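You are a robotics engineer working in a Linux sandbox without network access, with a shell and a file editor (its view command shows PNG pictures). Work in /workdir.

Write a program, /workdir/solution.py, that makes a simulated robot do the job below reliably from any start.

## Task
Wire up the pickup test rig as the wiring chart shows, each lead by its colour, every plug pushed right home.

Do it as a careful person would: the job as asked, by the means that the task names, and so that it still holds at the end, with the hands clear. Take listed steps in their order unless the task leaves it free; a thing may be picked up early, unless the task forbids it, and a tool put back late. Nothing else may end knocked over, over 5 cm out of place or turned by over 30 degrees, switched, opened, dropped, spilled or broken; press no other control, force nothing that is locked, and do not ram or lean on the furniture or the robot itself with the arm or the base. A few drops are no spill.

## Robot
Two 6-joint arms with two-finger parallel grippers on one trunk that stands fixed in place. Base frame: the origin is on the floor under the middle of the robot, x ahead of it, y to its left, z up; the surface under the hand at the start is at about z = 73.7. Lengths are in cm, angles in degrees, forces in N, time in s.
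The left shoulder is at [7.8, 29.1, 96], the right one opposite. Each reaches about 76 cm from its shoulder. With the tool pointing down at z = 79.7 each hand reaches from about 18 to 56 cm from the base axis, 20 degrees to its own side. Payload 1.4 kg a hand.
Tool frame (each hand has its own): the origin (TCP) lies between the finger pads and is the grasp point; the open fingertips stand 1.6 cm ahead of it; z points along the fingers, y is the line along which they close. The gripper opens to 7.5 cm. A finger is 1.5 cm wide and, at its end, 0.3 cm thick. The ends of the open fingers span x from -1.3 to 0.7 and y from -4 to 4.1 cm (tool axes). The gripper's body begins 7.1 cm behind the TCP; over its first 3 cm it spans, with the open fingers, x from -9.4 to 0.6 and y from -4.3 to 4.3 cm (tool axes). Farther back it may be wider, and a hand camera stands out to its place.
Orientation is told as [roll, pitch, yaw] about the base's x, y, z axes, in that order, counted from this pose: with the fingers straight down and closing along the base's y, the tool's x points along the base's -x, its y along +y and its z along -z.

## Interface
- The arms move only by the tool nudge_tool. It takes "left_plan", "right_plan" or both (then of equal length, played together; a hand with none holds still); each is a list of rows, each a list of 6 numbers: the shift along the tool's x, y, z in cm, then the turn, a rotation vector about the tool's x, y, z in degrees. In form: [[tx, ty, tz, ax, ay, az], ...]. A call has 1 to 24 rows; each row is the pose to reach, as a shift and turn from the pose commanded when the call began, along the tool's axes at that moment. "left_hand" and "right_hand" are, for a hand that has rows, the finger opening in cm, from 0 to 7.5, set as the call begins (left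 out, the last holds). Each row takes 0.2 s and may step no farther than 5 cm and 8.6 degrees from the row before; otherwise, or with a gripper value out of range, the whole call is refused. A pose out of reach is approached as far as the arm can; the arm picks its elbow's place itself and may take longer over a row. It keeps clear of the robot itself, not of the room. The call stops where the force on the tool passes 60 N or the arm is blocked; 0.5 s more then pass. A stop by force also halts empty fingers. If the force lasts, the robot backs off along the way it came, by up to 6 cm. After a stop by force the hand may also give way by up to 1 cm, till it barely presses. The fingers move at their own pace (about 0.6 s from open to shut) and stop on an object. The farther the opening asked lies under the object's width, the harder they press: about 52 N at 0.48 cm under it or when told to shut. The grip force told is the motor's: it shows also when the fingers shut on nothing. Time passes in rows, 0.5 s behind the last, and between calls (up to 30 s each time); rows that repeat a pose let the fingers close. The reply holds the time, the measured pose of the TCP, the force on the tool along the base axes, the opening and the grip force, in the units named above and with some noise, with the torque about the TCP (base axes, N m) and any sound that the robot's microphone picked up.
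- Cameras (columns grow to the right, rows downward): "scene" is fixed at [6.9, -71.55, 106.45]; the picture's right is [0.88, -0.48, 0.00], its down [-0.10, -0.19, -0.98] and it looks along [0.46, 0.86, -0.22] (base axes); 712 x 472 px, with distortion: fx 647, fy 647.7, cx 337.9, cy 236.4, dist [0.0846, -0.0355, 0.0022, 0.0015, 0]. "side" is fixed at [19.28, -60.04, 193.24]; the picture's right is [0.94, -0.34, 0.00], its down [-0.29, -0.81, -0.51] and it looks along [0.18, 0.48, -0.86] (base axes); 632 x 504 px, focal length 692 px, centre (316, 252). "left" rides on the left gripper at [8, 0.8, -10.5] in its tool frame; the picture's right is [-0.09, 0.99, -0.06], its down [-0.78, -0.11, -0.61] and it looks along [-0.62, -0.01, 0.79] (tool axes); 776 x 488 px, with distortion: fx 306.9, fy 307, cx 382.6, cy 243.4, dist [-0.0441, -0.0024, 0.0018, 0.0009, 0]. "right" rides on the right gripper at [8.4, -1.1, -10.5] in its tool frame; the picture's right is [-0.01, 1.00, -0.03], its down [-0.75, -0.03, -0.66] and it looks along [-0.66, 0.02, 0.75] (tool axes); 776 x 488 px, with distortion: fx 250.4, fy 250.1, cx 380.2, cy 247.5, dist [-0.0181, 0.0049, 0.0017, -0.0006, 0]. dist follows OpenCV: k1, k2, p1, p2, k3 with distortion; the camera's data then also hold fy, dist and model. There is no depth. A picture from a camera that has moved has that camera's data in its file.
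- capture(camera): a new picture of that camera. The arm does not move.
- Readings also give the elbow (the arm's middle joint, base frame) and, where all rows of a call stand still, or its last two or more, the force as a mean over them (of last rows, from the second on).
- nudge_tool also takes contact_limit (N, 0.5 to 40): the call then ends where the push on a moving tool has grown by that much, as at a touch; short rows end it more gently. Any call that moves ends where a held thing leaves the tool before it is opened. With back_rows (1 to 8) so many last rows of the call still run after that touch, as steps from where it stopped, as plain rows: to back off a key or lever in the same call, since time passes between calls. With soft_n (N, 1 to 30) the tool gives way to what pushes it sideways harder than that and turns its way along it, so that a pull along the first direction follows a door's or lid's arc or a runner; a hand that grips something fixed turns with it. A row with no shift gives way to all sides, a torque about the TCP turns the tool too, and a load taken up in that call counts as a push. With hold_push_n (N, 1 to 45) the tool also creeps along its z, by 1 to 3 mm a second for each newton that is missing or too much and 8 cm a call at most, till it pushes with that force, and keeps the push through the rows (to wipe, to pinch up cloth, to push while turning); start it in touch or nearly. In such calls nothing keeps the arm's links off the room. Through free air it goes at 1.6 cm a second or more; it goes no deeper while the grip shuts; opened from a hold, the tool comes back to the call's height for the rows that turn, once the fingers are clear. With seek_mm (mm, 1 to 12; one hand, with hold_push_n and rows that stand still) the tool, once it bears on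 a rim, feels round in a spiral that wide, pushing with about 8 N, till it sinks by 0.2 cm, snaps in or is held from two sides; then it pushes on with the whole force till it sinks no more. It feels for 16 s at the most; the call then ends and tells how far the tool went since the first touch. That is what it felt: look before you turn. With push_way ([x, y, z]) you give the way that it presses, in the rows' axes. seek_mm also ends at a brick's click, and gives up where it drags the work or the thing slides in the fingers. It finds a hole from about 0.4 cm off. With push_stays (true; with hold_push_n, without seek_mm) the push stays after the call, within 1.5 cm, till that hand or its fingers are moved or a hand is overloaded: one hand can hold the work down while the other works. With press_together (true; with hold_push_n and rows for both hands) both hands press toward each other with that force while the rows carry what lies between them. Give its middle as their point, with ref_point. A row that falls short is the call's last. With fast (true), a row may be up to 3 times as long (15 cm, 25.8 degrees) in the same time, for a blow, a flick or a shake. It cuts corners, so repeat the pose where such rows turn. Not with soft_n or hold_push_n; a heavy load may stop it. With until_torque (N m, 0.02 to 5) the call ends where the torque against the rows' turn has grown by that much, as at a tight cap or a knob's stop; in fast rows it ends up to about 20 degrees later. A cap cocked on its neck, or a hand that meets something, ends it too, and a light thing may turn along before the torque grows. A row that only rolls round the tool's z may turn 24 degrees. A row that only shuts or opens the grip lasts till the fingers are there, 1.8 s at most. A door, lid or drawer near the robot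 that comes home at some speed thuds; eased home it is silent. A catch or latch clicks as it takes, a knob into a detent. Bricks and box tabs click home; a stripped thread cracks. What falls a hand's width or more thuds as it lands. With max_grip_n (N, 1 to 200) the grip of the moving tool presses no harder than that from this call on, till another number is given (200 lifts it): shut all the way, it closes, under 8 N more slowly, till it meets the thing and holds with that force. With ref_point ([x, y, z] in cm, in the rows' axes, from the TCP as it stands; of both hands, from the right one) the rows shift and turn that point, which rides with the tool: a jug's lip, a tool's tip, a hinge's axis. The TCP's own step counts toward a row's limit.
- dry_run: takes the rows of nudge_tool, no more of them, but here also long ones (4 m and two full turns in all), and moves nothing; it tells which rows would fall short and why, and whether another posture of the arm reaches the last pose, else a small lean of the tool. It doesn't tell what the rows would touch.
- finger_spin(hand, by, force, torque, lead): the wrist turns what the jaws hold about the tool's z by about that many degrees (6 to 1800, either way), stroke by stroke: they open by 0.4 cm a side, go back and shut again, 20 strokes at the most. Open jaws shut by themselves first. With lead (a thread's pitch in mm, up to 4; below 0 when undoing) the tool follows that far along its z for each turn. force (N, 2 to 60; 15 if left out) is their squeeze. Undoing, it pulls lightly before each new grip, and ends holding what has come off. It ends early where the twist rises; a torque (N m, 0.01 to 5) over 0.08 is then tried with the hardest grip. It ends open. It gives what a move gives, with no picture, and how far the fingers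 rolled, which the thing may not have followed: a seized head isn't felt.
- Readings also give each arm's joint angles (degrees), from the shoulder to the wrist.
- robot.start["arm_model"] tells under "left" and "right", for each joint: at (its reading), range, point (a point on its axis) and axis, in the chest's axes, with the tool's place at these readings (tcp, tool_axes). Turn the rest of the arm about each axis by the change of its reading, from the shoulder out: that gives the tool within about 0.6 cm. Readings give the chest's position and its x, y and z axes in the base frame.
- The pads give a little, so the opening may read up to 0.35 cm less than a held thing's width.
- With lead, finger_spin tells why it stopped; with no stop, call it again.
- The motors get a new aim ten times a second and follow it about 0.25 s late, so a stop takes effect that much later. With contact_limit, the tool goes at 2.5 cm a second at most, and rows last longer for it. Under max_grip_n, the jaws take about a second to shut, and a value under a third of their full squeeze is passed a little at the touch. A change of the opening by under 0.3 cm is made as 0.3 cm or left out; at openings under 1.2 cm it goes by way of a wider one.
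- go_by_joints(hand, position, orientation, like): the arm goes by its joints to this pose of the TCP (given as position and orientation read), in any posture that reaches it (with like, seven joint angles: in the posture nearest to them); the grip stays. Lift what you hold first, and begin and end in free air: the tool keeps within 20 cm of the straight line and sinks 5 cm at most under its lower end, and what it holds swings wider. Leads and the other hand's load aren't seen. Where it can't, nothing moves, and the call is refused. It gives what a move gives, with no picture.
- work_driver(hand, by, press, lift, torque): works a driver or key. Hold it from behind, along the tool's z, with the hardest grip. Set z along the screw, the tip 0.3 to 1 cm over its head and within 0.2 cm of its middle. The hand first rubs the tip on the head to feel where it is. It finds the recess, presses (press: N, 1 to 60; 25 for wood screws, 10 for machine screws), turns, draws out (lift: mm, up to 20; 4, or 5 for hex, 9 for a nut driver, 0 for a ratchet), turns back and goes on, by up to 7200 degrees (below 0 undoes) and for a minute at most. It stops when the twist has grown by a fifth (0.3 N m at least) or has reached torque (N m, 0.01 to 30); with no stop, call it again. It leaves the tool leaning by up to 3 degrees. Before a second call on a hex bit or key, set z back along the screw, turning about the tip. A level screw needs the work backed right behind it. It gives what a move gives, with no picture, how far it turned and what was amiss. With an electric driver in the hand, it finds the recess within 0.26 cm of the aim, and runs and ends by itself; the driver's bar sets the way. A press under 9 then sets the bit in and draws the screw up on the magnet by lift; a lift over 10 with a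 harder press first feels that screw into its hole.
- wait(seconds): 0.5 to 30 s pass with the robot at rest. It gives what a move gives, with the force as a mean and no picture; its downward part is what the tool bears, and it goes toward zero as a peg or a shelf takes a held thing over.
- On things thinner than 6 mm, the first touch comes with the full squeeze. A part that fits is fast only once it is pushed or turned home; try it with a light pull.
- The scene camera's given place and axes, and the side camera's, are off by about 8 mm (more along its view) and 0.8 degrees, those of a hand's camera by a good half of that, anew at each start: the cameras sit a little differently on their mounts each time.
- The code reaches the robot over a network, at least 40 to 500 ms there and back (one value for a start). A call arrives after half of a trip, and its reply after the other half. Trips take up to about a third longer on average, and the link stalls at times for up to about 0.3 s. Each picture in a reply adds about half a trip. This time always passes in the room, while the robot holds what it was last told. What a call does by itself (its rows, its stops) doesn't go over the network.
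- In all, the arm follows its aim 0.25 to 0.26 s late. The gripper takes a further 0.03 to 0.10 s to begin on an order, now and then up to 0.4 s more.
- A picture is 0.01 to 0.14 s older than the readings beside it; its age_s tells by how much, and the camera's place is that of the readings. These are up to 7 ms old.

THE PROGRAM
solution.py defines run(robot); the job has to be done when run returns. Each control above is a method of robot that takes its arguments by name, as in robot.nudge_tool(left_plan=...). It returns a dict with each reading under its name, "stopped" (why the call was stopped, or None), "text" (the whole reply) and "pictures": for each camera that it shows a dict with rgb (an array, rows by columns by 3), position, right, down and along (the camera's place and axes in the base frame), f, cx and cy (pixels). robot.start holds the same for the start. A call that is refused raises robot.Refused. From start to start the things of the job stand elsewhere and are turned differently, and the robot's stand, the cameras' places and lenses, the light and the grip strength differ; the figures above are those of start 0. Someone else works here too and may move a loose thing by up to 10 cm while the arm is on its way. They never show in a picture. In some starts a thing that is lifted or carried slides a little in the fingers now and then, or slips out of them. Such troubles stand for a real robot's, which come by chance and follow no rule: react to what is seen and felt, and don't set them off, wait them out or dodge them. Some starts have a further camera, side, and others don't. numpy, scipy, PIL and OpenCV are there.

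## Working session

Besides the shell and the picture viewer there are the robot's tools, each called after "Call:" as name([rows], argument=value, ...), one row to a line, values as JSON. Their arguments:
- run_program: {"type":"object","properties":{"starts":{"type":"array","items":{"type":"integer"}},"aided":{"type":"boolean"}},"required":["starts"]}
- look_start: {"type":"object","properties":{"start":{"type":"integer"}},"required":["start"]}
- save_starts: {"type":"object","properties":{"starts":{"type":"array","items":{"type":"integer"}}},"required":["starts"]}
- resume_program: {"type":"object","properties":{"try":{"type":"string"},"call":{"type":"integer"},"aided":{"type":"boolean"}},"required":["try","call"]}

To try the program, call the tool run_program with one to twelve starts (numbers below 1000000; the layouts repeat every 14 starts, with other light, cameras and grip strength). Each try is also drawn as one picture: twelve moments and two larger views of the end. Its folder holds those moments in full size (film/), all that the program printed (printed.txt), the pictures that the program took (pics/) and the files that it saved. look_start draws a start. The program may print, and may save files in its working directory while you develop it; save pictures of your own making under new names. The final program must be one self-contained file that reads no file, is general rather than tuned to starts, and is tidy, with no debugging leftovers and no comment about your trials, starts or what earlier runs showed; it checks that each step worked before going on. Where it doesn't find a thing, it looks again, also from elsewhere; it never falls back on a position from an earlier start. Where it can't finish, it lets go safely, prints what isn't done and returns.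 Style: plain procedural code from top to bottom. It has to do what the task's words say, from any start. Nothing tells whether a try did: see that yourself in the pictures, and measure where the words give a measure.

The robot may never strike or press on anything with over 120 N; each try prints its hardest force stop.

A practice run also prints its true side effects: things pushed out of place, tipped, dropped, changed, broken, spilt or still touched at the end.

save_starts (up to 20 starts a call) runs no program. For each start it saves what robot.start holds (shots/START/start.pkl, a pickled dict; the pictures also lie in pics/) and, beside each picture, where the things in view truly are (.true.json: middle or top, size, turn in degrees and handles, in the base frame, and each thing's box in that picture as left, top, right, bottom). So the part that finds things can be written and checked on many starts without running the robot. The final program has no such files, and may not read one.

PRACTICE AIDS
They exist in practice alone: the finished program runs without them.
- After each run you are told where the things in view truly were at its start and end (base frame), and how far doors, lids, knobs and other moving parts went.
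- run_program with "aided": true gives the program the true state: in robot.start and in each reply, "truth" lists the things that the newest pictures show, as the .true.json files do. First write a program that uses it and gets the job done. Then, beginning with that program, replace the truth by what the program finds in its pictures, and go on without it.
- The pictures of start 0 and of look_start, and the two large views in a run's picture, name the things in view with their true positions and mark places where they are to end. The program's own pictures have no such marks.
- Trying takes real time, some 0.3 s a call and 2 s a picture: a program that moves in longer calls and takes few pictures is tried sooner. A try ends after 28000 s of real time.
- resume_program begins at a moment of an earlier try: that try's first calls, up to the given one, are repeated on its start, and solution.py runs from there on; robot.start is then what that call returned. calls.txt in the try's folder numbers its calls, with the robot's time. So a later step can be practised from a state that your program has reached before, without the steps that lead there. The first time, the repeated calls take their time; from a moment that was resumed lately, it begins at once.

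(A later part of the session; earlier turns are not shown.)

```bash
cd /workdir && cat src/40_plugs.py src/50_travel.py
```

```text
# ---------------------------------------------------------------- seeing plugs

def colour_maps(rgb, backdrop):
    """For each lead colour and for black: how far each pixel has it, judged against the bench's colour."""
    r, g, b = np.moveaxis(np.log((rgb + np.float32(8)) / (backdrop + np.float32(8))), -1, 0)
    maps = {
        "red": ramp(r - g, 0.2, 0.6),
        "yellow": ramp((r + g) / 2 - b - 1.2 * np.abs(r - g), 0.1, 0.42),
        "green": ramp(g - r, 0.2, 0.6) * ramp(g - b, -0.3, -0.15),
        "blue": ramp(b - r, 0.35, 0.9) * ramp(b - g, 0.15, 0.3) * ramp(-r, 0, 0.2),
        "white": ramp(b, 0.12, 0.38) * ramp(r, -0.15, 0.0),
    }
    dark = ramp(-np.maximum(np.maximum(r, g), b), 0.35, 0.85)
    maps = {colour: share * (1 - dark) for colour, share in maps.items()}
    return dict(maps, dark=dark)


def cover(sights, origin, axis, start, end, radius, blur):
    """Soft outline of a stretch of cylinder along sight lines; origin is told from the camera."""
    cosine = sights @ axis
    sine = np.sqrt(np.maximum(1 - cosine ** 2, 1e-6))
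    aside = np.abs(sights @ np.cross(axis, origin)) / sine
    along = (cosine * (sights @ origin) - axis @ origin) / sine
    chord = np.sqrt(np.maximum(radius ** 2 - aside ** 2, 0)) * np.abs(cosine)
    inside = np.minimum(along - start * sine, end * sine - along) + chord
    return ramp(radius - aside, -blur, blur) * ramp(inside, -blur, blur)


def draw_plug(sights, origin, axis, shape, blur):
    """What is seen of the cord's end, the boot, the barrel and the pin of a plug."""
    back = -shape["half"] - BOOT_LENGTH
    parts = [cover(sights, origin, axis, *stretch, blur) for stretch in (
        (back - 0.8, back, CORD_RADIUS), (back, -shape["half"], BOOT_RADIUS),
        (-shape["half"], shape["half"], shape["radius"]),
        (shape["half"], shape["half"] + shape["pin"], shape["pin_radius"]))]
    hidden = 0
    for index in range(4) if axis @ origin > 0 else range(3, -1, -1):
        parts[index] = parts[index] * (1 - hidden)
        hidden = hidden + parts[index]
    return parts


def bench_grid(middle, reach, height):
    steps = np.arange(-round(reach / CELL), round(reach / CELL) + 1) * CELL
    y, x = np.meshgrid(middle[1] + steps, middle[0] + steps)
    return np.stack([x, y, np.full_like(x, height)], -1)


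def flatten(view, rig):
    """Lay a picture flat on the bench and sort its colours."""
    arm, camera = view["arm"], camera_of(view)
    height = camera[2, 3] - rig["bench"]
    middle = camera[:3, 3] + camera[:3, 2] * 6
    grid = bench_grid((middle / CELL).round() * CELL, np.clip(1.4 * height, 22, 36), rig["bench"] + 0.4)
    pixels = project(arm, camera, grid)
    rgb = sample(view["rgb"], pixels)
    seen = sample(unblocked(arm, view["opening"], 1), pixels) > 0.99
    seen &= apply(np.linalg.inv(rig["pose"]), grid)[..., 0] < -0.2
    sights = unit(grid - camera[:3, 3])
    for socket in rig["plugged"]:
        origin = socket_place(rig, socket) - camera[:3, 3]
        seen &= cover(sights, origin, rig["pose"][:3, 0], -4.6, 0, 1.1, 0.1) == 0
    coarse, coarse_seen = rgb[::4, ::4], seen[::4, ::4]
    typical = np.median(coarse[coarse_seen], 0) if coarse_seen.any() else np.full(3, 128)
    ratio = np.log((coarse + 8.0) / (typical + 8))
    bare = (coarse_seen & (np.ptp(ratio, axis=2) < 0.18) & (np.abs(ratio.mean(2) + 0.15) < 0.6))[..., None]
    spread = cv2.GaussianBlur(np.dstack([coarse * bare, bare]).astype(np.float32), (0, 0), 5)
    filled = np.where(bare, coarse, (spread[..., :3] + 0.01 * typical) / (spread[..., 3:] + 0.01))
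    backdrop = cv2.resize(cv2.medianBlur(filled.astype(np.uint8), 13), seen.shape[::-1])
    return {"grid": grid, "seen": seen, "maps": colour_maps(rgb, backdrop), "eye": camera[:3, 3], "rgb": rgb,
            "sights": sights, "focal": arm["focal"][0],
            "bench": rig["bench"], "typical": typical}


def fit_lying_plug(flat, colour, row, column):
    """The best plug of a colour, lying flat, around a cell of a flattened picture."""
    shape = PLUGS[colour]
    reach = round((shape["half"] + BOOT_LENGTH + 1.6) / CELL)
    window = np.s_[max(row - reach, 0):row + reach, max(column - reach, 0):column + reach]
    seen = flat["seen"][window]
    sights, own, dark = (field[window][seen] for field in (flat["sights"], flat["maps"][colour], flat["maps"]["dark"]))
    sight = flat["sights"][row, column]
    first = sight * (flat["bench"] + shape["radius"] - flat["eye"][2]) / sight[2]
    blur = max(0.1, 1.3 * np.linalg.norm(first) / flat["focal"])

    def errors(values, skip=1):
        cord, boot, barrel, pin = draw_plug(sights[::skip], first + [*values[:2], 0], heading(values[2]), shape, blur)
        return np.r_[own[::skip] - barrel - 0.8 * cord, 1.2 * (dark[::skip] - 0.8 * boot - 0.2 * pin)]

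    guesses = [np.r_[heading(yaw)[:2] * slide, yaw] for yaw in np.radians(range(360, 720, 20)) for slide in (-0.8, 0, 0.8)]
    guess = min(guesses, key=lambda guess: (errors(guess, 7) ** 2).sum())
    fits = [least_squares(errors, guess + [0, 0, flip], ftol=1e-3, max_nfev=15) for flip in (0, np.pi)]
    x, y, yaw = min(fits, key=lambda fit: fit.cost).x
    origin, axis = first + [x, y, 0], heading(yaw)
    sights, own, dark = flat["sights"][window], flat["maps"][colour][window], flat["maps"]["dark"][window]
    cord, boot, barrel, pin = draw_plug(sights, origin, axis, shape, blur)
    halo = cover(sights, origin, axis, -shape["half"] - 0.8, shape["half"] + 0.8, shape["radius"] + 0.6, blur)
    halo *= cord + boot + barrel + pin < 0.01

    flanks = barrel * (1 - cover(sights, origin, axis, -9, 9, CORD_RADIUS, blur))

    def share(field, part):
        return (field * seen * part ** 2).sum() / max((part ** 2).sum(), 1e-6)

    return {"colour": colour, "place": flat["eye"] + origin, "yaw": wrap(yaw),
            "terms": (share(own, barrel), share(own, halo), share(dark, boot), share(own, cord), share(1, halo), share(dark, pin), abs(fits[0].cost - fits[1].cost)),  #D
            "score": share(own, flanks) - share(own, halo) / max(share(1, halo), 0.1)
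            + min(share(dark, boot), 0.5) + 0.3 * share(own, cord) - 0.8}


def find_plugs(flat, colour):
    """The plugs of a colour that lie in a flattened picture, best first."""
    own = flat["maps"][colour] * flat["seen"]
    thickness = cv2.GaussianBlur(own, (0, 0), 0.3 / CELL)
    cores = cv2.GaussianBlur(ramp(thickness, 0.6, 0.9), (0, 0), 0.3 / CELL)
    cores *= cv2.dilate(flat["maps"]["dark"] * flat["seen"], np.ones((round(5.5 / CELL),) * 2)) > 0.4
    cores *= cv2.GaussianBlur(own, (0, 0), 1.2 / CELL) < 0.65
    plugs = []
    while cores.max() > 0.15 and len(plugs) < 12:
        row, column = np.unravel_index(cores.argmax(), cores.shape)
        plugs.append(fit_lying_plug(flat, colour, row, column))
        cv2.circle(cores, (column, row), round(1.2 / CELL), 0, -1)
    return distinct(plugs)


def along_plug(plug, distance):
    return plug["place"] + heading(plug["yaw"]) * distance


def same_plug(one, other):
    boot = -PLUGS[one["colour"]]["half"] - 0.5
    return one["colour"] == other["colour"] and any(
        np.linalg.norm(along_plug(one, distance) - along_plug(other, distance)) < 0.9 for distance in (0, boot))


def distinct(plugs):
    kept = []
    for plug in sorted(plugs, key=lambda plug: -plug["score"]):
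        if plug["score"] > MIN_SCORE and not any(same_plug(plug, other) for other in kept):
            kept.append(plug)
    return kept


# ---------------------------------------------------------------- getting about

def box_distance(points, low, high):
    beyond = np.maximum(np.asarray(low) - points, points - np.asarray(high))
    return np.linalg.norm(np.maximum(beyond, 0), axis=-1) + np.minimum(beyond.max(-1), 0)


def clearance(rig, arm, joints, opening):
    """Least gap between the hand with its load and the boxes, the fitted plugs, the chart or the trunk."""
    outline = np.array([[0.5, 0.3, 1.6], [-0.5, 0.3, 1.6]]), np.array([[0.6, 2.9, -5], [-8, 2.6, -6.5]])
    finger = np.linspace(*outline, 6).reshape(-1, 3) + [0, opening / 2, 0]
    half = np.vstack([finger, [[-9.4, 4.5, -7.1], [0.6, 4.5, -7.1]]])
    balls = np.vstack([arm["mount"][:3, 3], arm["wrist"], half, half * [1, -1, 1], *arm["load"]])
    radii = np.r_[2.8, 5.0, np.zeros(len(balls) - 2)]
    balls = apply(true_pose(arm, joints), balls)
    local = apply(np.linalg.inv(rig["pose"]), balls)
    y = dict(zip(SOCKETS, rig["sockets"][:, 1]))
    boxes = [([0, y["PHONES"] - 5, -9], [30, y["BRIDGE"] + 4, 3]), ([1, y["NECK"] - 3, -9], [30, y["BRIDGE"] + 3, 4.6]),
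             ([0, y["PHONES"] - 5, -9], [30, y["INPUT"] + 4, 7]), ([17, -45, -9], [60, 35, 40])]
    boxes += [([-5.5, y[socket] - 0.7, -2], [0, y[socket] + 0.7, 0.7]) for socket in rig["plugged"]]
    gaps = [box_distance(local, *box) for box in boxes]
    gaps.append(box_distance(balls, [-30, -42, 83], [13, 42, 89]))
    gaps.append(box_distance(np.abs(balls), [0, 25, 83], [11.5, 35, 101]))
    return (np.min(gaps, 0) - radii).min()


def in_range(arm, joints, spare=3):
    low, high = arm["limits"]
    return joints[2] > np.radians(22 + spare) and np.minimum(joints - low, high - joints).min() > np.radians(spare)


def reachable(rig, arm, pose, opening, spare=3, gap=0.4):
    joints = joints_for(arm, pose)
    return in_range(arm, joints, spare) and clearance(rig, arm, joints, opening) > gap


def robot_agrees(arm, waypoints):
    stops = [arm["aim"], *waypoints]
    path = [joints for a, b in zip(stops, stops[1:]) for joints in np.linspace(a, b, 1 + 24 // len(waypoints))[1:]]
    try:
        reply = arm["robot"].dry_run(**{arm["name"] + "_plan": rows_between(arm, arm["aim"], path)})
    except arm["robot"].Refused:
        return False
    if "fall short" in reply["text"]: print("  DRY", reply["text"][:300])  #D
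    return "fall short" not in reply["text"]


def raised(rig, arm, joints, height):
    pose = true_pose(arm, joints)
    return joints_for(arm, shifted(pose, UP * max(rig["bench"] + height - apply(pose, TOE)[2], 0)))


def routes(rig, arm, goal, opening):
    """Lists of waypoints to a goal that keep the hand clear, the most direct first."""
    middle = (arm["aim"] + goal) / 2
    over = arm["base"] * [1, 1, 0] + heading(middle[0]) * 27 + UP * (rig["bench"] + CARRY + 3)
    detour = joints_for(arm, hand_pose(over, middle[0] - middle[5], 0, TOE))
    least = min(0.8, *(clearance(rig, arm, joints, opening) for joints in (arm["aim"], goal))) - 0.1
    for height, via in ((CARRY, []), (CARRY + 4, []), (CARRY, [detour]), (CARRY + 9, []), (0, []), (0, [detour])):
        stops = [arm["aim"], raised(rig, arm, arm["aim"], height), *via, raised(rig, arm, goal, height), goal]
        level = [raised(rig, arm, joints, height) for a, b in zip(stops[1:-2], stops[2:-1]) for joints in np.linspace(a, b, 4)[:-1]]
        stops = [stops[0], *level, *stops[-2:]]
        path = [joints for a, b in zip(stops, stops[1:]) for joints in np.linspace(a, b, 5)[1:]]
        if all(in_range(arm, joints, 0) for joints in stops[1:]) and all(
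                clearance(rig, arm, joints, opening) > least for joints in path):
            yield stops[1:]


def park(rig, arm):
    if not arm["parked"]:
        rest = hand_pose(np.array([24, 46 * arm["side"], rig["bench"] + 24]), 0.5 * arm["side"])
        arm["parked"] = go_to(rig, arm, rest)
    return arm["parked"]


def go_to(rig, arm, pose, opening=None, beyond=()):
    """Take the hand to a pose by a clear way, provided that it could go on to the poses beyond."""
    goal = joints_for(arm, pose)
    if not in_range(arm, goal, 0):
        return False
    for route in routes(rig, arm, goal, max(opening or 0, arm["opening"])):
        if robot_agrees(arm, route + [joints_for(arm, later) for later in beyond]):
            return move(arm, route + [goal], opening)
    print("  NO ROUTE", arm["name"], pose[:3, 3])  #D
    return False


def travel(rig, arm, pose, opening=None, beyond=()):
    park(rig, arm["other"])
    return go_to(rig, arm, pose, opening, beyond)


def line(arm, pose, shift, count):
    return [joints_for(arm, shifted(pose, np.asarray(shift) * part)) for part in np.linspace(0, 1, count + 1)[1:]]


def rise(arm, height, opening=None):
    return move(arm, line(arm, true_pose(arm, arm["aim"]), UP * height, 4), opening)


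# ---------------------------------------------------------------- looking round

def note_bench(rig, flat):
    """Enter in the bench map what a flattened picture shows from fairly straight above."""
    row, column = ((flat["grid"][0, 0, :2] - MAP_CORNER) / CELL).round().astype(int)
    window = rig["clutter"][row:row + len(flat["seen"]), column:column + len(flat["seen"])]
    fresh = flat["seen"] & (flat["sights"][..., 2] < -0.6)
    if window.shape == fresh.shape:
        window[fresh] = (sum(flat["maps"].values()) > 0.5)[fresh]


def view_of(rig, arm, spot, distance=14, turn=0.0):
    """Picture of a spot on the bench from as straight above as the arm allows."""
    place = np.r_[spot[:2], rig["bench"]]
    outward = np.arctan2(*(place - arm["base"])[1::-1])
    for tilt in (-15, -25, -5, 5, 15, 25):
        pose = hand_pose(place, outward / 2 + turn, tilt, (-1.5, 0, distance))
        if reachable(rig, arm, pose, 7.5, gap=1.0) and travel(rig, arm, pose, 7.5):
            return look(arm)
    return None


def nearest_arm(rig, place):
    return min(rig["arms"], key=lambda arm: np.linalg.norm(place[:2] - arm["base"][:2]))


def scan(rig, view, colours):
    """Bring the bench map and the list of loose plugs up to date from a picture."""
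    flat = flatten(view, rig)
    note_bench(rig, flat)
    view["arm"]["bench_colour"] = flat["typical"]
    plugs = [dict(plug, flat=flat) for colour in colours for plug in find_plugs(flat, colour)]
    for plug in plugs: DEBUG("seen", plug)  #D
    return plugs


def find_rig(rig, arm, views):
    """Look for the row of sockets from well back, and from elsewhere where it isn't seen."""
    for y, height, tilt in ((14, 16, 38), (6, 19, 36), (24, 17, 40), (10, 15, 30)):
        pose = hand_pose(np.array([32, y * arm["side"], rig["bench"] + height]), 0, tilt)
        if travel(rig, arm, pose, 7.5):
            view = look(arm)
            if find_sockets(view, rig, 10 if views else 35) >= 6:
                calibrate(rig, views + [view])
                print("rig look", arm["name"], len(view["holes"]), view["misfit"], rig["fit"][:4])  #D
                if view["misfit"] < 2:
                    views.append(view)
                    return True
    return False


def socket_view(rig, arm, pose, views):
    if not (reachable(rig, arm, pose, 1.2, gap=1.5) and travel(rig, arm, pose, 1.2)):
        return None
    view = look(arm)
    if not find_sockets(view, rig, 3):
        return None
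    calibrate(rig, views + [view])
    print("  view", len(view["holes"]), round(view["misfit"], 2), end="")  #D
    if view["misfit"] > 2:
        calibrate(rig, views)
        return None
    views.append(view)
    return view


def survey(rig, arm, views):
    """See the bench and the rig with one hand's camera, and learn that arm's errors on the way."""
    side, overviews = arm["side"], []
    for x, y in ((22, 12), (22, 38), (32, 30), (32, 12), (26, 24), (28, 44)):
        view = view_of(rig, arm, np.array([x, side * y]), 17)
        overviews += [view] if view else []
        if len(overviews) >= 4 and calibrate_mount(arm, overviews):
            break
    else:
        return False
    if not find_rig(rig, arm, views):
        return False
    middle = np.clip(apply(np.linalg.inv(rig["pose"]), arm["base"])[1] - 10 * side, -24, 20)
    for x, y, z, yaw, tilt in ((-13, 12, 8, -35, 28), (-10, 8, 3, -60, 35), (-18, 0, 2, 0, 35), (-7, 0, 3, 0, 5),
                               (-10, -8, 3, 60, 35), (-13, -12, 6, 30, 15)):
        place = apply(rig["pose"], [x, middle + y * side, z])
        socket_view(rig, arm, hand_pose(place, rig["yaw"] + np.radians(yaw * side), tilt), views)
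    for socket in [socket for socket in SOCKETS if any(socket in row for row in WIRING)][::-side]:
        if socket not in rig["faces"] and (side < 0 or nearest_arm(rig, socket_place(rig, socket)) is arm):
            for shift in ((-5.5, 0, 0), (-7.5, 0, 1), (-9, 2, 2), (-9, -2, 2)):
                pose = hand_pose(socket_place(rig, socket, shift), rig["yaw"], PLUG_TILT, TOE)
                view = socket_view(rig, arm, pose, views)
                if view:
                    learn_face(rig, socket, view)
                    rig["faces"][socket]["arm"] = arm
                    break
    rig["loose"] = distinct(rig["loose"] + [dict(plug, flat=None) for view in overviews for plug in scan(rig, view, PLUGS)])
    return True


def search(rig, colour, count, turn):
    """Look for the loose plugs of a colour, first where they were last seen, then all over the bench."""
    last = [plug["place"] for plug in rig["loose"] if plug["colour"] == colour][:count]
    hint = last[0] if last else socket_place(rig, "C", (-15, 0, 0))
    sweep = [apply(rig["pose"], [x, y, 0]) for x in (-9, -25) for y in range(-48, 50, 16)]
    spots = last + sorted(sweep, key=lambda spot: np.linalg.norm(spot - hint))
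    found, doubts = [], []
    while spots and len(found) < count:
        spot = spots.pop(0)
        view = view_of(rig, nearest_arm(rig, spot), np.maximum(spot[:2], [19, -99]), turn=turn)
        for plug in scan(rig, view, [colour]) if view else []:
            if plug["score"] > 0.5 and np.linalg.norm((plug["place"] - plug["flat"]["eye"])[:2]) < 18:
                found = distinct(found + [plug])
            elif not any(np.linalg.norm(plug["place"] - other["place"]) < 1.5 for other in found):
                if not any(np.linalg.norm(plug["place"] - other["place"]) < 3 for other in doubts):
                    spots.insert(0, plug["place"])
                doubts.append(plug)
        if found and len(spots) <= len(sweep):
            break
    found = (found or [plug for plug in distinct(doubts) if plug["score"] > 0.25])[:count]
    rig["loose"] = found + [plug for plug in rig["loose"] if plug["colour"] != colour]
    return found
```

```bash
cd /workdir && cat src/60_grasp.py src/65_held.py src/70_insert.py
```

```text
# ---------------------------------------------------------------- taking hold of plugs

def grip_pose(rig, plug, grip, height=0.0):
    """Tool pose for a grip on a lying plug, the fingertips a height above the bench."""
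    place = along_plug(plug, grip["along"]) + heading(plug["yaw"] + np.pi / 2) * grip["aside"]
    place[2] = rig["bench"] + height + grip["opening"] / 2 * abs(np.sin(np.radians(grip["roll"])))
    toe = TOE * [np.clip(grip["tilt"] / 15, -1, 1), 0, 1]
    return hand_pose(place, plug["yaw"] + np.pi * grip["reversed"], grip["tilt"], toe, grip["roll"])


def grip_possible(rig, arm, plug, grip, spare=3):
    return (reachable(rig, arm, grip_pose(rig, plug, grip), grip["opening"], spare, spare / 8)
            and reachable(rig, arm, grip_pose(rig, plug, grip, HOVER), LOOK_OPENING, spare, spare / 8))


def fit_fingers(plug, grip, slides):
    """Choose where the fingers go down beside a plug, and tell how much else is in their way."""
    flat, shape = plug["flat"], PLUGS[plug["colour"]]
    aside, along = np.meshgrid(np.arange(-3, 3.01, CELL), np.arange(-4, 5.01, CELL))
    axis = heading(plug["yaw"])
    ground = plug["place"] + along[..., None] * axis + aside[..., None] * heading(plug["yaw"] + np.pi / 2)
    cells = ((ground - flat["grid"][0, 0]) / CELL)[..., 1::-1]
    sights, origin = unit(sample(flat["sights"], cells) + 1e-9), plug["place"] - flat["eye"]
    itself = cover(sights, origin, axis, -shape["half"] - 0.2, shape["half"] + 0.2, shape["radius"] + 0.2, 0.05)
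    itself += cover(sights, origin, axis, -9, shape["half"] + shape["pin"] + 0.2, 0.5, 0.05)
    others = sample(sum(flat["maps"][colour] for colour in PLUGS) * flat["seen"], cells)
    others = ramp(others, 0.4, 0.8) * (itself == 0) * CELL ** 2
    across = others[(np.abs(aside) < shape["radius"] + 0.5) & (along > -shape["half"] - 0.5)
                    & (along < shape["half"] + shape["pin"])].sum()
    choices = []
    for slide in slides:
        strip = others * (np.abs(along - grip["along"] - slide) < 1.0)
        sides = [min((strip[(side * aside > 0) & (side * aside < gap + 0.1)].sum()
                      + 0.3 * strip[np.abs(side * aside - gap - 0.3) < 0.2].sum()
                      + 0.1 * (shape["radius"] + 0.7 - gap), gap)
                     for gap in shape["radius"] + np.array([0.7, 0.55, 0.4, 0.3])) for side in (1, -1)]
        (left_cost, left), (right_cost, right) = sides
        choices.append(dict(grip, along=grip["along"] + slide, aside=(left - right) / 2, opening=left + right,
                            crowding=left_cost + right_cost + 0.05 * abs(slide), across=across))
    return min(choices, key=lambda choice: choice["crowding"])


def make_grip(colour, tilt, reverse=0, roll=0, final=False):
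    shape = PLUGS[colour]
    return {"tilt": tilt, "reversed": reverse, "roll": roll, "final": final, "aside": 0.0,
            "along": shape["hold"] if final else 0.0, "opening": 2 * shape["radius"] + 1.4,
            "slides": [0.0] if final else [0.0, -0.4, 0.4, -0.8, 0.8, -1.2, 1.2]}


def touch_down(rig, arm, pose):
    """Lower the fingertips from just above a pose until the bench stops them."""
    above = joints_for(arm, shifted(pose, UP * 2.2))
    if not move(arm, dither(above)):
        return False
    lag = above - arm["joints"]
    descent = joints_for(arm, pose) - above
    lead = lag + np.abs(DEAD_BAND) * np.clip(descent / np.radians(0.4), -1, 1)
    if not move(arm, [joints + lead for joints in line(arm, shifted(pose, UP * 2.2), -UP * 1.8, 5)]):
        return False
    for depth in np.arange(0.1, 2.2, 0.5):
        before = true_pose(arm, arm["joints"])[2, 3]
        if not move(arm, [joints_for(arm, shifted(pose, -UP * depth)) + lead], stride=0.3):
            return False
        print("    down %.1f" % depth, true_pose(arm, arm["joints"])[:3, 3] - pose[:3, 3], arm["force"])  #D
        if depth > 0.5 and before - true_pose(arm, arm["joints"])[2, 3] < 0.22:
            return True
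    return False


def set_fingers(arm, opening):
    return move(arm, [arm["aim"]] * 3, opening)


def holding(arm, colour):
    return arm["opening"] > 2 * PLUGS[colour]["radius"] - 0.4


def pick(rig, arm, plug, grip):
    """Look at a plug again from close by, then shut the fingers on it. Gives the grip as made, or None."""
    colour = plug["colour"]
    for _ in range(3):
        if not travel(rig, arm, grip_pose(rig, plug, grip, HOVER), LOOK_OPENING, [grip_pose(rig, plug, grip)]):
            return None
        seen = [other for other in scan(rig, look(arm), [colour])
                if other["score"] > 0.2 and abs(wrap(other["yaw"] - plug["yaw"])) < 0.6]
        expected = plug["place"]
        plug = min(seen, key=lambda other: np.linalg.norm(other["place"] - expected), default=None)
        if plug is None or np.linalg.norm(plug["place"] - expected) > 3 or not grip_possible(rig, arm, plug, grip, 0.5):
            print("  lost at hover")  #D
            return None
        if np.linalg.norm(plug["place"] - expected) < 1.2:
            break
    grip = fit_fingers(plug, grip, grip["slides"])
    DEBUG("grip", grip, plug, arm)  #D
    pose = grip_pose(rig, plug, grip)
    if move(arm, [arm["aim"]], grip["opening"]) and touch_down(rig, arm, pose) and set_fingers(arm, 0):
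        print("  width", arm["opening"])  #D
        if holding(arm, colour):
            shape = PLUGS[colour]
            back = np.linalg.inv(true_pose(arm, arm["joints"]))
            arm["load"] = [apply(back, along_plug(plug, shape["half"] + shape["pin"]))]
            return dict(grip, aside=0.0, plug=plug)
    let_go(arm, grip["opening"])
    return None


def let_go(arm, opening):
    arm["load"] = []
    set_fingers(arm, max(opening, arm["opening"] + 0.4))
    rise(arm, HOVER)


def lay_down(rig, arm, spot, grip):
    """Carry the held plug to a spot, set it on the bench and let go."""
    pose = grip_pose(rig, spot, dict(grip, opening=arm["opening"]))
    done = travel(rig, arm, shifted(pose, UP * HOVER)) and holding(arm, spot["colour"])
    if done:
        move(arm, line(arm, shifted(pose, UP * HOVER), -UP * (HOVER + 0.4), 6))
    elif holding(arm, spot["colour"]):
        here = true_pose(arm, arm["aim"])
        move(arm, line(arm, here, UP * (pose[2, 3] - here[2, 3]), 8))
    let_go(arm, arm["opening"] + 1.0)
    return done


# ---------------------------------------------------------------- planning

def clutter_map(rig, width):
    return cv2.blur(rig["clutter"], (round(width / CELL),) * 2)


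def map_value(field, places):
    return sample(field, np.atleast_2d((places[..., :2] - MAP_CORNER) / CELL)[..., ::-1])


def can_plug_from(rig, arm, plug, bulky, spare=3):
    """Whether a lying plug can be taken in the tilted grip, in which the camera skims the bench."""
    grip = make_grip(plug["colour"], PLUG_TILT, final=True)
    camera = (grip_pose(rig, plug, grip) @ arm["mount"])[:3, 3]
    return map_value(bulky, camera)[0] < 0.5 and grip_possible(rig, arm, plug, grip, spare)


def resting_spots(rig, plug, socket, anchor):
    """Places and headings at which to lay a plug on its way to a socket, the best first."""
    shape, goal = PLUGS[plug["colour"]], socket_place(rig, socket, (-14, 0, 0))
    x, y, yaw = (values.ravel() for values in np.meshgrid(
        np.arange(22, 50, 1.5), np.arange(-45, 52, 1.5), np.radians(np.arange(-150, 151, 15))))
    places = np.stack([x, y, np.full_like(x, goal[2])], -1)
    ways = np.stack([np.cos(yaw), np.sin(yaw), 0 * yaw], -1)
    body = places[:, None] + ways[:, None] * np.linspace(-shape["half"] - 2, shape["half"] + shape["pin"], 6)[:, None]
    cost = 150 * map_value(clutter_map(rig, 4), body).mean(1) + 40 * map_value(clutter_map(rig, 7), body).mean(1)
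    cost += 0.3 * np.linalg.norm(places - goal, axis=1) + 1.5 * np.abs(yaw) + 1.5 * np.abs(wrap(yaw - plug["yaw"]))
    cost -= 0.6 * np.clip(((places - plug["place"]) * ways).sum(1), -8, 8)
    allowed = apply(np.linalg.inv(rig["pose"]), body)[..., 0].max(1) < -7
    allowed &= np.linalg.norm((places - plug["place"])[:, :2], axis=1) > 3
    if anchor:
        root = socket_place(rig, anchor, (-4, 0, 0))
        span = np.linalg.norm(socket_place(rig, anchor) - socket_place(rig, socket))
        allowed &= np.linalg.norm(body[:, 0] - root, axis=1) < max(20, span + 5, np.linalg.norm(plug["place"] - root) - 8)
    order = [index for index in np.argsort(cost) if allowed[index]][:6000]
    return [{"colour": plug["colour"], "place": places[index], "yaw": yaw[index], "cost": cost[index], "score": 1}
            for index in order]


def plain_grips(rig, arm, plug):
    """For each way round, the most upright grip that an arm can make on a lying plug."""
    for reverse in (0, 1):
        grips = (make_grip(plug["colour"], tilt, reverse, roll) for roll in (0, 20, -20) for tilt in (0, 15, -15, 25, -28))
        yield from [grip for grip in grips if grip_possible(rig, arm, plug, grip)][:1]


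def plan_shift(rig, plug, socket, anchor, bulky):
    """The cheapest way to lay a plug where the arm that serves the socket can take it better."""
    server, plans = rig["faces"][socket]["arm"], []
    spots = resting_spots(rig, plug, socket, anchor)
    for arm in rig["arms"]:
        for grip in plain_grips(rig, arm, plug):
            awkward = 0.15 * abs(grip["tilt"]) + 0.5 * abs(grip["roll"]) + 3 * (arm is not server)
            stopgap = True
            for spot in spots:
                if not grip_possible(rig, arm, spot, grip, 5):
                    continue
                if can_plug_from(rig, server, spot, bulky, 14):
                    plans.append((spot["cost"] + awkward, arm, grip, spot))
                    break
                if stopgap and any(grip_possible(rig, server, spot, make_grip(plug["colour"], 0, way), 10) for way in (0, 1)):
                    plans.append((spot["cost"] + awkward + 30, arm, grip, spot))
                    stopgap = False
    return plans


def plan_step(rig, plugs, sockets, anchor, fussy):
    """All next steps for a lead, the best first: plug an end in, or lay it down better."""
    bulky = cv2.dilate((clutter_map(rig, 3) > 0.75).astype(np.float32), np.ones((round(9 / CELL),) * 2))
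    steps = []
    for plug in plugs:
        grip = make_grip(plug["colour"], PLUG_TILT, final=True)
        room = fit_fingers(plug, grip, grip["slides"])
        print("  room %.2f %.2f" % (room["crowding"], room["across"]))  #D
        for socket in sockets:
            arm = rig["faces"][socket]["arm"]
            if can_plug_from(rig, arm, plug, bulky) and not (fussy and room["crowding"] + room["across"] > 0.2):
                cost = np.linalg.norm(plug["place"] - socket_place(rig, socket)) + 50 * room["crowding"]
                steps.append({"cost": cost, "plug": plug, "arm": arm, "grip": grip, "socket": socket})
    for plug in [] if steps else plugs:
        socket = min(sockets, key=lambda socket: np.linalg.norm(plug["place"] - socket_place(rig, socket)))
        for cost, arm, grip, spot in plan_shift(rig, plug, socket, anchor, bulky):
            room = fit_fingers(plug, grip, grip["slides"])
            cost += 30 * (room["crowding"] + room["across"])
            steps.append({"cost": cost, "plug": plug, "arm": arm, "grip": grip, "spot": spot})
    return sorted(steps, key=lambda step: step["cost"])



# ---------------------------------------------------------------- a plug in the fingers
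# A pin frame lies at the tip of a held plug, x along the pin and z up; it is told in the tool's frame.

def rim_steps(views, pin, back, lifts, radius, angles):
    """Change of log colour outward across a circle round the plug's axis, for each view, lift and angle."""
    arm = views[0]["arm"]
    spokes = np.stack([0 * angles, np.sin(np.radians(angles)), np.cos(np.radians(angles))], -1)
    centres = np.array([[[-back, aside, lift] for lift in lifts] for aside in (-0.05, 0, 0.05)])[:, :, None]
    inner, outer = (project(arm, arm["mount"], apply(pin, centres + spokes * (radius + step))) for step in (-0.06, 0.06))
    pictures = [np.log(cv2.GaussianBlur(view["rgb"].astype(np.float32), (0, 0), 0.6) + 12) for view in views]
    return np.array([sample(picture, outer) - sample(picture, inner) for picture in pictures])


def edge_strength(steps, colour):
    """How clearly a rim parts a plug's colour from what is behind it, in arcs of four samples."""
    steps = steps.reshape(*steps.shape[:-2], -1, 4, 3).mean(-2)
    light = steps.mean(-1)
    tint = steps - light[..., None]
    if colour == "white":
        strength = 2 * np.linalg.norm(tint, axis=-1) + 0.7 * np.abs(light)
    else:
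        strength = np.maximum(-2 * tint @ unit(np.array(TINTS[colour])) + 0.4 * np.abs(light), 0)
    return np.sqrt(np.tanh(strength / 0.5).mean(-1)).mean(0) ** 2


def see_pin(views, colour, pin):
    """Correct the pin frame of a plug that was taken to lie flat by where its barrel's two ends are seen."""
    shape = PLUGS[colour]
    radius, front, back = shape["radius"], shape["pin"], shape["pin"] + 2 * shape["half"]
    lifts = np.arange(-1.1, 1.1, 0.015)
    for stage in range(3):
        rear = edge_strength(rim_steps(views, pin, back, lifts, radius, np.linspace(50, 310, 32)), colour)
        boot = rim_steps(views, pin, back, lifts, BOOT_RADIUS, np.linspace(-90, 90, 16)).max(-1)
        rear = (rear + np.tanh(boot / 0.5).mean((0, -1))).max(0)
        nose = edge_strength(rim_steps(views, pin, front, lifts, radius - 0.05, np.linspace(-45, 45, 12)), colour).max(0)
        rear_lift, nose_lift = lifts[rear.argmax()], lifts[np.argmax(nose - 0.5 * np.abs(lifts))]
        turn = spin([0, np.arctan2(rear_lift - nose_lift, back - front), 0])
        pin = pin @ frame(turn, [-front, 0, nose_lift]) @ frame(np.eye(3), [front, 0, 0])
        if stage == 0:
            # A raised rear end made the plug seem to lie farther ahead than it did.
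            sight = unit((apply(pin, [-front, 0, 0]) - views[0]["arm"]["mount"][:3, 3]) * [1, 0, 1])
            pin = shifted(pin, -sight * np.clip(1.3 * (rear_lift - nose_lift), 0, 0.7))
    views[-1]["sure"] = (round(float(rear.max()), 2), round(float(nose.max()), 2))  #D
    return pin

# ---------------------------------------------------------------- plugging in

def pin_frame(arm, grip):
    """Frame at the tip of a plug just gripped on the bench, x along the pin, told in the tool's frame."""
    plug, shape = grip["plug"], PLUGS[grip["plug"]["colour"]]
    pose = true_pose(arm, arm["joints"])
    up = unit(pose[2, :3] * [1, 0, 1])
    ahead = np.cross([0, 1, 0], up)
    reach = (apply(np.linalg.inv(pose), along_plug(plug, shape["half"] + shape["pin"])) - TOE) @ ahead
    return frame(np.array([ahead, [0, 1, 0], up]).T, TOE + up * shape["radius"] + ahead * reach)


def pin_pose(rig, socket, pin, shift):
    """Tool pose that holds the pin square to the rig, its tip at a shift from the socket's mouth."""
    return frame(rig["pose"][:3, :3], socket_place(rig, socket, shift)) @ np.linalg.inv(pin)


def pin_seen(rig, arm, socket, pin):
    """Where the pin's tip is from the socket's mouth, by a new picture."""
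    view = look(arm)
    camera = locate_camera(rig, socket, view)
    if camera is None:
        return None
    tip = (camera @ np.linalg.inv(arm["mount"]) @ pin)[:3, 3] - rig["sockets"][SOCKETS.index(socket)]
    DEBUG("tip", rig, socket, tip, view, pin)  #D
    return tip


def pin_felt(rig, arm, socket, pin):
    """Where the pin's tip is from the socket's mouth, by the joints."""
    return (np.linalg.inv(rig["pose"]) @ true_pose(arm, arm["joints"]) @ pin)[:3, 3] - rig["sockets"][SOCKETS.index(socket)]


def pushing(rig, arm, pose, force):
    """The aim at which the soft joints hold a pose while pushing squarely at the rig."""
    joints = joints_for(arm, pose)
    levers = np.array([true_pose(arm, joints + step)[:3, 3] - pose[:3, 3] for step in np.eye(6) * 1e-4]) / 1e-2
    return joints + levers @ rig["pose"][:3, 0] * force / STIFFNESS


def line_up(rig, arm, socket, pin, aim, target):
    """Bring the pin to just before the socket, always by the same run-up, so that friction repeats itself."""
    for attempt in range(5):
        start = pin_pose(rig, socket, pin, aim + [-STANDOFF - RUN_UP, 0, 0])
        if not move(arm, dither(joints_for(arm, start)) + line(arm, start, rig["pose"][:3, 0] * RUN_UP, 10)):
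            return None
        tip = pin_seen(rig, arm, socket, pin)
        if tip is None:
            return None
        miss = tip - target + [STANDOFF, 0, 0]
        if np.linalg.norm(miss[1:]) < 0.06 + 0.02 * attempt:
            break
        aim -= miss * (1 if attempt < 2 else 0.6)
    aim[0] -= miss[0]
    return tip


def press(rig, arm, socket, pin, aim, depths, forces, count):
    path = [pushing(rig, arm, pin_pose(rig, socket, pin, aim + [depth, 0, 0]), force)
            for depth, force in zip(np.linspace(*depths, count + 1)[1:], np.linspace(*forces, count + 1)[1:])]
    return move(arm, path, pressing=True)


def push_home(rig, arm, socket, colour, pin, aim, tip):
    """Feel whether the pin enters, and if so push harder until it snaps home."""
    length = PLUGS[colour]["pin"]
    error = tip - pin_felt(rig, arm, socket, pin)
    depth, force, snapped = 0.5, 0.0, False
    fine = press(rig, arm, socket, pin, aim, (-STANDOFF, depth), (0, 0), 9)
    while fine and force < MAX_PUSH and not snapped:
        reached = (pin_felt(rig, arm, socket, pin) + error)[0] - FLEX * force
        DEBUG("push", rig, socket, force, reached, pin_felt(rig, arm, socket, pin) + error, arm)  #D
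        if force >= 14 and reached < 0.4:
            break
        further = np.clip(reached + 0.6, depth, length)
        harder = force + (1.5 if further > depth + 0.25 else 3.5)
        fine = press(rig, arm, socket, pin, aim, (depth, further), (force, harder), 4)
        depth, force, snapped = further, harder, "snap" in arm["text"]
    if fine and snapped:
        fine = press(rig, arm, socket, pin, aim, (depth, length), (force, force + 3), 3)
        depth, force = length, force + 3
    if fine:
        press(rig, arm, socket, pin, aim, (depth, depth), (force, 0), 3 + int(force / 4))
    tip = pin_seen(rig, arm, socket, pin)
    return snapped


def plug_in(rig, arm, socket, grip):
    """Carry the plug just gripped to a socket and push it home. Lays it down again where that fails."""
    colour = grip["plug"]["colour"]
    pin = pin_frame(arm, grip)
    DEBUG("held", rig, arm, look(arm), pin, colour)  #D
    aim = np.zeros(3)
    if travel(rig, arm, pin_pose(rig, socket, pin, (-STANDOFF - RUN_UP, 0, 0))) and holding(arm, colour):
        tip = pin_seen(rig, arm, socket, pin)
        if tip is not None:
            aim = pin_felt(rig, arm, socket, pin) - tip
        for y, z in SEARCH_PATTERN:
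            tip = line_up(rig, arm, socket, pin, aim, np.array([0, y, z]))
            if tip is None or not holding(arm, colour):
                break
            if push_home(rig, arm, socket, colour, pin, aim, tip):
                arm["load"] = []
                set_fingers(arm, arm["opening"] + 1.3)
                look(arm)  #D
                move(arm, line(arm, true_pose(arm, arm["aim"]), UP * 5 - rig["pose"][:3, 0] * 2.5, 5))
                rig["plugged"][socket] = colour
                return True
        move(arm, line(arm, true_pose(arm, arm["aim"]), -rig["pose"][:3, 0] * 4, 5))
    spot = {"colour": colour, "place": socket_place(rig, socket, (-14, 0, 0)), "yaw": rig["yaw"], "score": 1}
    rig["loose"].insert(0, spot)
    lay_down(rig, arm, spot, grip)
    return False


# ---------------------------------------------------------------- the job

def wire_lead(rig, colour, ends):
    shifts = 0
    for attempt in range(14):
        sockets = [socket for socket in ends if socket not in rig["plugged"]]
        if not sockets:
            return
        anchor = next((socket for socket in ends if socket in rig["plugged"]), None)
        DEBUG("step", rig, colour, attempt)  #D
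        plugs = search(rig, colour, len(sockets), 0.0)
        steps = plan_step(rig, plugs, sockets, anchor, shifts < 4)
        if not steps:
            print("  no plan", len(plugs))  #D
            return
        step = steps[0]
        DEBUG("plan", step)  #D
        grip = pick(rig, step["arm"], step["plug"], step["grip"])
        if grip is None:
            continue
        rig["loose"] = [plug for plug in rig["loose"] if plug is not step["plug"]]
        if "spot" in step:
            rig["loose"].insert(0, step["spot"])
            lay_down(rig, step["arm"], step["spot"], grip)
            shifts += 1
        elif plug_in(rig, step["arm"], step["socket"], grip):
            print("PLUGGED", colour, step["socket"])  #D
            shifts = 0


def run(robot):
    left, right = make_arm(robot, "left"), make_arm(robot, "right")
    left["other"], right["other"] = right, left
    guess = np.array([50, 0, BENCH_GUESS + SOCKET_HEIGHT])
    rig = {"arms": [left, right], "pose": frame(np.eye(3), guess), "yaw": 0.0, "bench": BENCH_GUESS,
           "sockets": socket_places(SOCKET_GAPS), "fit": np.r_[guess, np.zeros(12)],
           "faces": {}, "plugged": {}, "loose": [], "clutter": np.full(MAP_SIZE, 0.1, np.float32)}
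    views = []
    if RESUME: rig = DEBUG("resume", robot)  #D
    if not RESUME and not all(survey(rig, arm, views) for arm in rig["arms"]):
        print("Nothing is wired: the rig's sockets were not found.")
        return
    for colour, *ends in WIRING:
        wire_lead(rig, colour, ends)
    for arm in rig["arms"]:
        park(rig, arm)
    DEBUG("end", rig)  #D
```

```bash
cd /workdir && cat tools/dev.py tools/build.py tools/lib.py tools/steps.py tools/pushes.py exp/push2.py exp/probe2.py; ls runs | tail -12
```

```text
# ---- development harness
import pickle as _pk, time as _tm, traceback as _tb
np.set_printoptions(suppress=True, linewidth=200, precision=2)
_T0 = _tm.time(); LIMIT = 2700
class _Log:
    def __init__(s, robot):
        s.r = robot; s.Refused = robot.Refused; s.start = robot.start; s.log = [('start', {}, s.strip(robot.start))]; s.last = robot.start
        s.truth = robot.start.get('truth', [])
    def __getstate__(s): return {}
    def strip(s, r):
        r = dict(r); r['pictures'] = {c: {k: (cv2.imencode('.png', v)[1] if k == 'rgb' else v) for k, v in p.items()} for c, p in r.get('pictures', {}).items() if c in ('left', 'right')}; return r
    def call(s, n, kw):
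        if _tm.time() - _T0 > LIMIT: raise TimeoutError
        r = getattr(s.r, n)(**kw); s.log.append((n, kw, s.strip(r))); s.last = r
        if 'truth' in r: s.truth = r['truth']
        return r
    def nudge_tool(s, **kw): return s.call('nudge_tool', kw)
    def capture(s, **kw): return s.call('capture', kw)
    def dry_run(s, **kw): return s.call('dry_run', kw)
    def wait(s, **kw): return s.call('wait', kw)
_run = run
_print = print
_dbg = []
def print(*a, **k):
    if not _dbg: _dbg.append(open('dbg.txt', 'w'))
    _print(*a, **k, file=_dbg[0], flush=True)
    if a and str(a[0]).startswith(('PLUGGED', 'Not', 'All', 'real')): _print(*a, end='; ')
def run(robot):
    global ROBOT
    ROBOT = _Log(robot); t = _tm.time()
    try: _run(ROBOT)
    except Exception: print(_tb.format_exc()); _print('CRASH', _tb.format_exc().split('\n')[-2])
    finally:
        _pk.dump(ROBOT.log, open('log.pkl', 'wb')); print('real %.0f s, cpu %.0f s, calls %d' % (_tm.time() - t, _tm.process_time(), len(ROBOT.log)))
def _true(colour, near):
    T = [t for t in ROBOT.truth if t['name'] == colour + ' jack plug']
    if not T: return ''
    t = min(T, key=lambda t: np.linalg.norm(np.array(t['centre']) - near)); return 'TRUE %s %.0f %.0f' % (t['centre'], t['yaw'] + 90, t['tilt'])
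_cur = {}
def DEBUG(what, *a):
    n = len(ROBOT.log) - 1 + (RESUME[1] if RESUME else 0)
    if what == 'seen': print('  seen', a[0]['colour'], a[0]['place'], '%.0f s%.2f' % (np.degrees(a[0]['yaw']), a[0]['score']), '#%d' % n)
    if what == 'grip': print('  grip', {k: round(float(v), 2) for k, v in a[0].items() if np.isscalar(v)}, _true(a[1]['colour'], a[1]['place']))
    if what == 'plan':
        s = a[0]; print(' plan', s['arm']['name'], s['plug']['place'], 'tilt', s['grip']['tilt'], 'rev', s['grip']['reversed'], '->', s.get('socket') or (s['spot']['place'][:2], round(np.degrees(s['spot']['yaw']))), 'cost %.0f' % s['cost'], 'cpu %.0f' % _tm.process_time())
    if what == 'held': _cur['c'] = a[4]; print('  held #%d' % n, a[3][:3, 3], _true(a[4], true_pose(a[1], a[1]['joints'])[:3, 3])); ROBOT.log[-1][1]['note'] = ('held', a[4], a[3])
    if what == 'tip': print('   tip', a[2], a[3].get('agree'), '#%d' % n, _true(_cur['c'], socket_place(a[0], a[1], (-3, 0, 0)))); ROBOT.log[-1][1]['note'] = ('tip', _cur['c'], a[4], a[1], a[2])
    if what == 'push': print('    push %.0f reached %.2f' % a[2:4], a[4], a[5]['force'], a[5]['opening'], _true(_cur['c'], socket_place(a[0], a[1], (-2, 0, 0))))
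    if what in ('step', 'end'):
        print('\n== %s' % what, a[1:], '#%d' % n, 't', [r[2]['time_s'] for r in ROBOT.log if 'time_s' in r[2]][-1], 'cpu %.0f' % _tm.process_time())
        rig = dict(a[0], loose=[dict(p, flat=None) for p in a[0]['loose']])
        import gzip
        faces = rig['faces']; rig['faces'] = {k: f['arm']['name'] for k, f in faces.items()}
        if 'f' not in _cur:
            _cur['f'] = 1
            with gzip.open('faces.pkz', 'wb', 1) as f: _pk.dump({k: dict(f, arm=None) for k, f in faces.items()}, f)
        for arm in rig['arms']: arm['robot'] = None
        with gzip.open('state%04d.pkz' % n, 'wb', 1) as f: _pk.dump(rig, f)
        for arm in rig['arms']: arm['robot'] = ROBOT
    if what == 'resume':
        import gzip
        import base64
        rig, faces = [_pk.loads(gzip.decompress(base64.b64decode(b))) for b in BLOBS]
        for arm in rig['arms']: arm['robot'] = a[0]
        rig['faces'] = {k: dict(faces[k], arm=rig['arms'][nm == 'right']) for k, nm in rig['faces'].items()}
        return rig
_make_arm = make_arm
def make_arm(robot, name): return {} if RESUME else _make_arm(robot, name)
import sys,glob,re
s=''.join(open(f).read() for f in sorted(glob.glob('/workdir/src/[0-9]*.py')))
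if sys.argv[1:]==['final']:
    s=''.join(l for l in s.splitlines(True) if not l.rstrip().endswith('#D')).replace('not RESUME and ','')
else:
    s+=open('/workdir/tools/dev.py').read()+'RESUME = %r\n'%((sys.argv[1],int(sys.argv[2])) if len(sys.argv)>2 else None,)
    if len(sys.argv)>2:
        import base64
        s+='BLOBS = %r\n'%[base64.b64encode(open('/workdir/runs/%s/%s'%(sys.argv[1],f),'rb').read()) for f in ('state%04d.pkz'%int(sys.argv[2]),'faces.pkz')]
    if len(sys.argv) in(2,4): s+=open(sys.argv[-1]).read()
open('/workdir/solution.py','w').write(s);compile(s,'solution.py','exec');print(len(s.splitlines()),'lines')
import pickle,sys,glob,cv2,numpy as np
sys.path.insert(0,'/workdir/tools')
from mont import mont
np.set_printoptions(suppress=True,linewidth=200,precision=2)
for _f in sorted(glob.glob('/workdir/src/[0-9]*.py')): exec(compile(open(_f).read(),_f,'exec'))
def dec(r):
    r=dict(r);r['pictures']={c:dict(p,rgb=cv2.imdecode(p['rgb'],1)) for c,p in r.get('pictures',{}).items()};return r
def load(run): return pickle.load(open(f'/workdir/runs/{run}/log.pkl','rb'))
def shots_of(L):
    out=[];last=L[0][2]
    for i,(n,kw,r) in enumerate(L):
        if n=='nudge_tool': last=r
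        if n=='capture': out.append(dict(i=i,name=kw['camera'],rgb=dec(r)['pictures'][kw['camera']]['rgb'],reply=last,truth=r.get('truth')))
    return out
def show(ims,cols,w,h,labels=None,out='a'): mont([np.ascontiguousarray(i[...,::-1]) if i.ndim==3 else cv2.cvtColor(i,cv2.COLOR_GRAY2BGR) for i in ims],f'/workdir/view/{out}.png',cols,w,h,labels)
class Fake:
    def __init__(s,L): s.start=dec(L[0][2])
import sys,re
for run in sys.argv[1:]:
    print(run);txt=open(f'/workdir/runs/{run}/dbg.txt').read();prev=None;rep=0
    for blk in txt.split('\n== ')[1:]:
        L=blk.split('\n');m=re.match(r"(\w+) \('?(\w*)'?,? ?(\d*)\) #(\d+) t (\S+)",L[0]);o=[]
        for l in L[1:]:
            if l.startswith(' plan'):
                g=re.match(r' plan (\w)\w+ \[ *(\S+) +(\S+).*?tilt (\S+) rev (\d) -> (.*) cost',l);to=re.sub(r'array|[()\[\] ]','',g[6])
                o.append('%s(%.0f,%.0f) t%s r%s>%s'%(g[1],float(g[2]),float(g[3]),g[4],g[5],to))
            elif l.startswith('  grip'): o.append('true'+','.join(l.split()[-2:]))
            elif l.startswith('  width'): o.append('w'+l.split()[1])
            elif 'NO ROUTE' in l: o.append('NOROUTE')
            elif 'lost at' in l or 'no plan' in l: o.append(l.strip())
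            elif l.startswith('PLUGGED'): o.append('OK')
            elif 'left the tool' in l: o.append('LEFT')
        key=(m[2],[re.sub(r'[-\d.,]+','',x) for x in o])
        if key==prev: rep+=1;continue
        if rep: print('   x%d'%rep)
        rep=0;prev=key;print(' ',m[2],m[3],'#'+m[4],' '.join(o))
import sys,re
for run in sys.argv[1:]:
    cur=None;seq=[];out=[];lasttip=''
    def flush():
        global seq
        if seq: print(' ',cur,lasttip,' '.join(seq))
        seq=[]
    print(run)
    for l in open(f'/workdir/runs/{run}/dbg.txt'):
        if l.startswith(' plan'): flush(); cur=l.split('->')[1].split('cost')[0].strip()+' '+l.split()[1][0]
        m=re.match(r'\s+push (\d+) reached (\S+) .*TRUE \[(\S+),',l)
        if m: seq.append('%s:%s'%(m[1],m[3]))
        if seq and 'HEARD' in l: seq.append(l.split('heard: ')[1][:-3].upper())
        if seq and l.startswith('SHORT'): seq.append('BLOCK' if 'blocked' in l else 'SHORT')
        if l.startswith('   tip'):
            if seq: seq.append('=> '+l.split('TRUE')[1].strip()+' seen '+l.split('[')[1].split()[0]); flush()
            else: lasttip='#'+l.split('#')[1].split()[0]
    flush()

def _rep(tag, rig, arm, socket, pin, error):
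    r = ROBOT.last
    print(tag, pin_felt(rig, arm, socket, pin) + error, arm['force'], _true(_cur['c'], socket_place(rig, socket, (-2, 0, 0))), 't', r['time_s'], r['stopped'], [l for l in r['text'].split('\n') if not l.startswith(('left_', 'right_', 'chest', 'time', 'left joints', 'stops so', 'stopped'))])
def push_home(rig, arm, socket, colour, pin, aim, tip):
    length = PLUGS[colour]["pin"]
    error = tip - pin_felt(rig, arm, socket, pin)
    P = lambda d, f: pushing(rig, arm, pin_pose(rig, socket, pin, aim + [d, 0, 0]), f)
    R = lambda t: _rep(t, rig, arm, socket, pin, error)
    press(rig, arm, socket, pin, aim, (-STANDOFF, 0.5), (0, 0), 9); R('in')
    press(rig, arm, socket, pin, aim, (0.5, length), (0, 12), 9); R('12')
    press(rig, arm, socket, pin, aim, (length, length), (12, 16), 3); R('16')
    press(rig, arm, socket, pin, aim, (length, 1.0), (16, 0), 6); R('0')
    set_fingers(arm, 2.2); R('open')
    pivot = TOE + pin[:3, 2] * 0.55
    def tilted(a, deeper):
        turn = frame(np.eye(3), pivot - np.array([0, 0, deeper])) @ frame(spin(np.radians([0, a, 0])), np.zeros(3)) @ frame(np.eye(3), -pivot)
        return turn @ pin
    pins = [tilted(a, a / 50) for a in np.linspace(0, 23, 6)]
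    path = [joints_for(arm, pin_pose(rig, socket, p, aim + [1.0, 0, 0])) for p in pins]
    print(np.degrees(path[-1]))
    move(arm, path); pin = pins[-1]; R('tilted'); print(ROBOT.last['left_orientation']); look(arm); ROBOT.capture(camera='scene')
    set_fingers(arm, 0); R('shut'); print(arm['opening']); look(arm)
    press(rig, arm, socket, pin, aim, (1.0, length), (0, 14), 6); R('14')
    for f in np.arange(16, 44, 2.0):
        ok = move(arm, [P(length, f)], pressing=True); R('creep %d' % f)
        if not ok: break
    raise SystemError

def _run(robot):
    import re
    left, right = make_arm(robot, "left"), make_arm(robot, "right")
    move(right, [joints_for(right, hand_pose(np.array([24, -46, 98.]), -0.5))])
    home = joints_for(left, hand_pose(np.array([38, 15, 90.]), 0, 10))
    move(left, dither(home)); print('lag', np.degrees(left['aim'] - left['joints']))
    for d in (0.0, 1.0, 3.0):
        goal = shifted(forward(left, left['joints']), np.array([0, d, d]))
        try:
            t = robot.last['time_s']
            r = robot.call('go_by_joints', dict(hand='left', position=goal[:3, 3].tolist(), orientation=Rotation.from_matrix(goal[:3, :3] @ DOWNWARD).as_euler('xyz', degrees=True).tolist(), like=robot.last['left_joint angles']))
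            take_readings(left, r); left['aim'] = inverse(left, goal); print('gbj', r['time_s'] - t, np.degrees(left['aim'] - left['joints']), [l for l in r['text'].split('\n') if not l.startswith(('left_', 'right_', 'chest'))])
        except Exception as e: print('refused', e)
        move(left, dither(home)); print('lag', np.degrees(left['aim'] - left['joints']))
    rng = np.random.default_rng(int(abs(robot.start['left_position'][0]) * 100)); out = []
    for opening in (7.5, 2.5):
        move(left, [home] * 4, opening)
        n = 0
        while n < 350:
            yaw, tilt, roll = rng.uniform(-2.8, 2.4), rng.uniform(-35, 60), rng.uniform(-30, 30)
            y, z = rng.uniform(-15, 55), rng.uniform(75, 95)
            J = [joints_for(left, hand_pose(np.array([x, y, z]), yaw, tilt, roll=roll)) for x in np.linspace(38, 12, 18)]
            ok = [in_range(left, j, 1) for j in J]
            k = ok.index(False) if False in ok else len(ok)
            if k < 10: continue
            path = list(np.linspace(home, J[0], 7)[1:-1]) + J[:k]; n += 1
            text = robot.r.dry_run(left_plan=rows_between(left, home, path))['text']
            out.append((opening, [forward(left, j) for j in path], text))
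    _pk.dump(out, open('probe.pkl', 'wb'))
015_start10
015_start8
016_start0
016_start1
016_start10
016_start8
017_start0
018_start0
019_start0
020_start0
021_start0
021_start1
```

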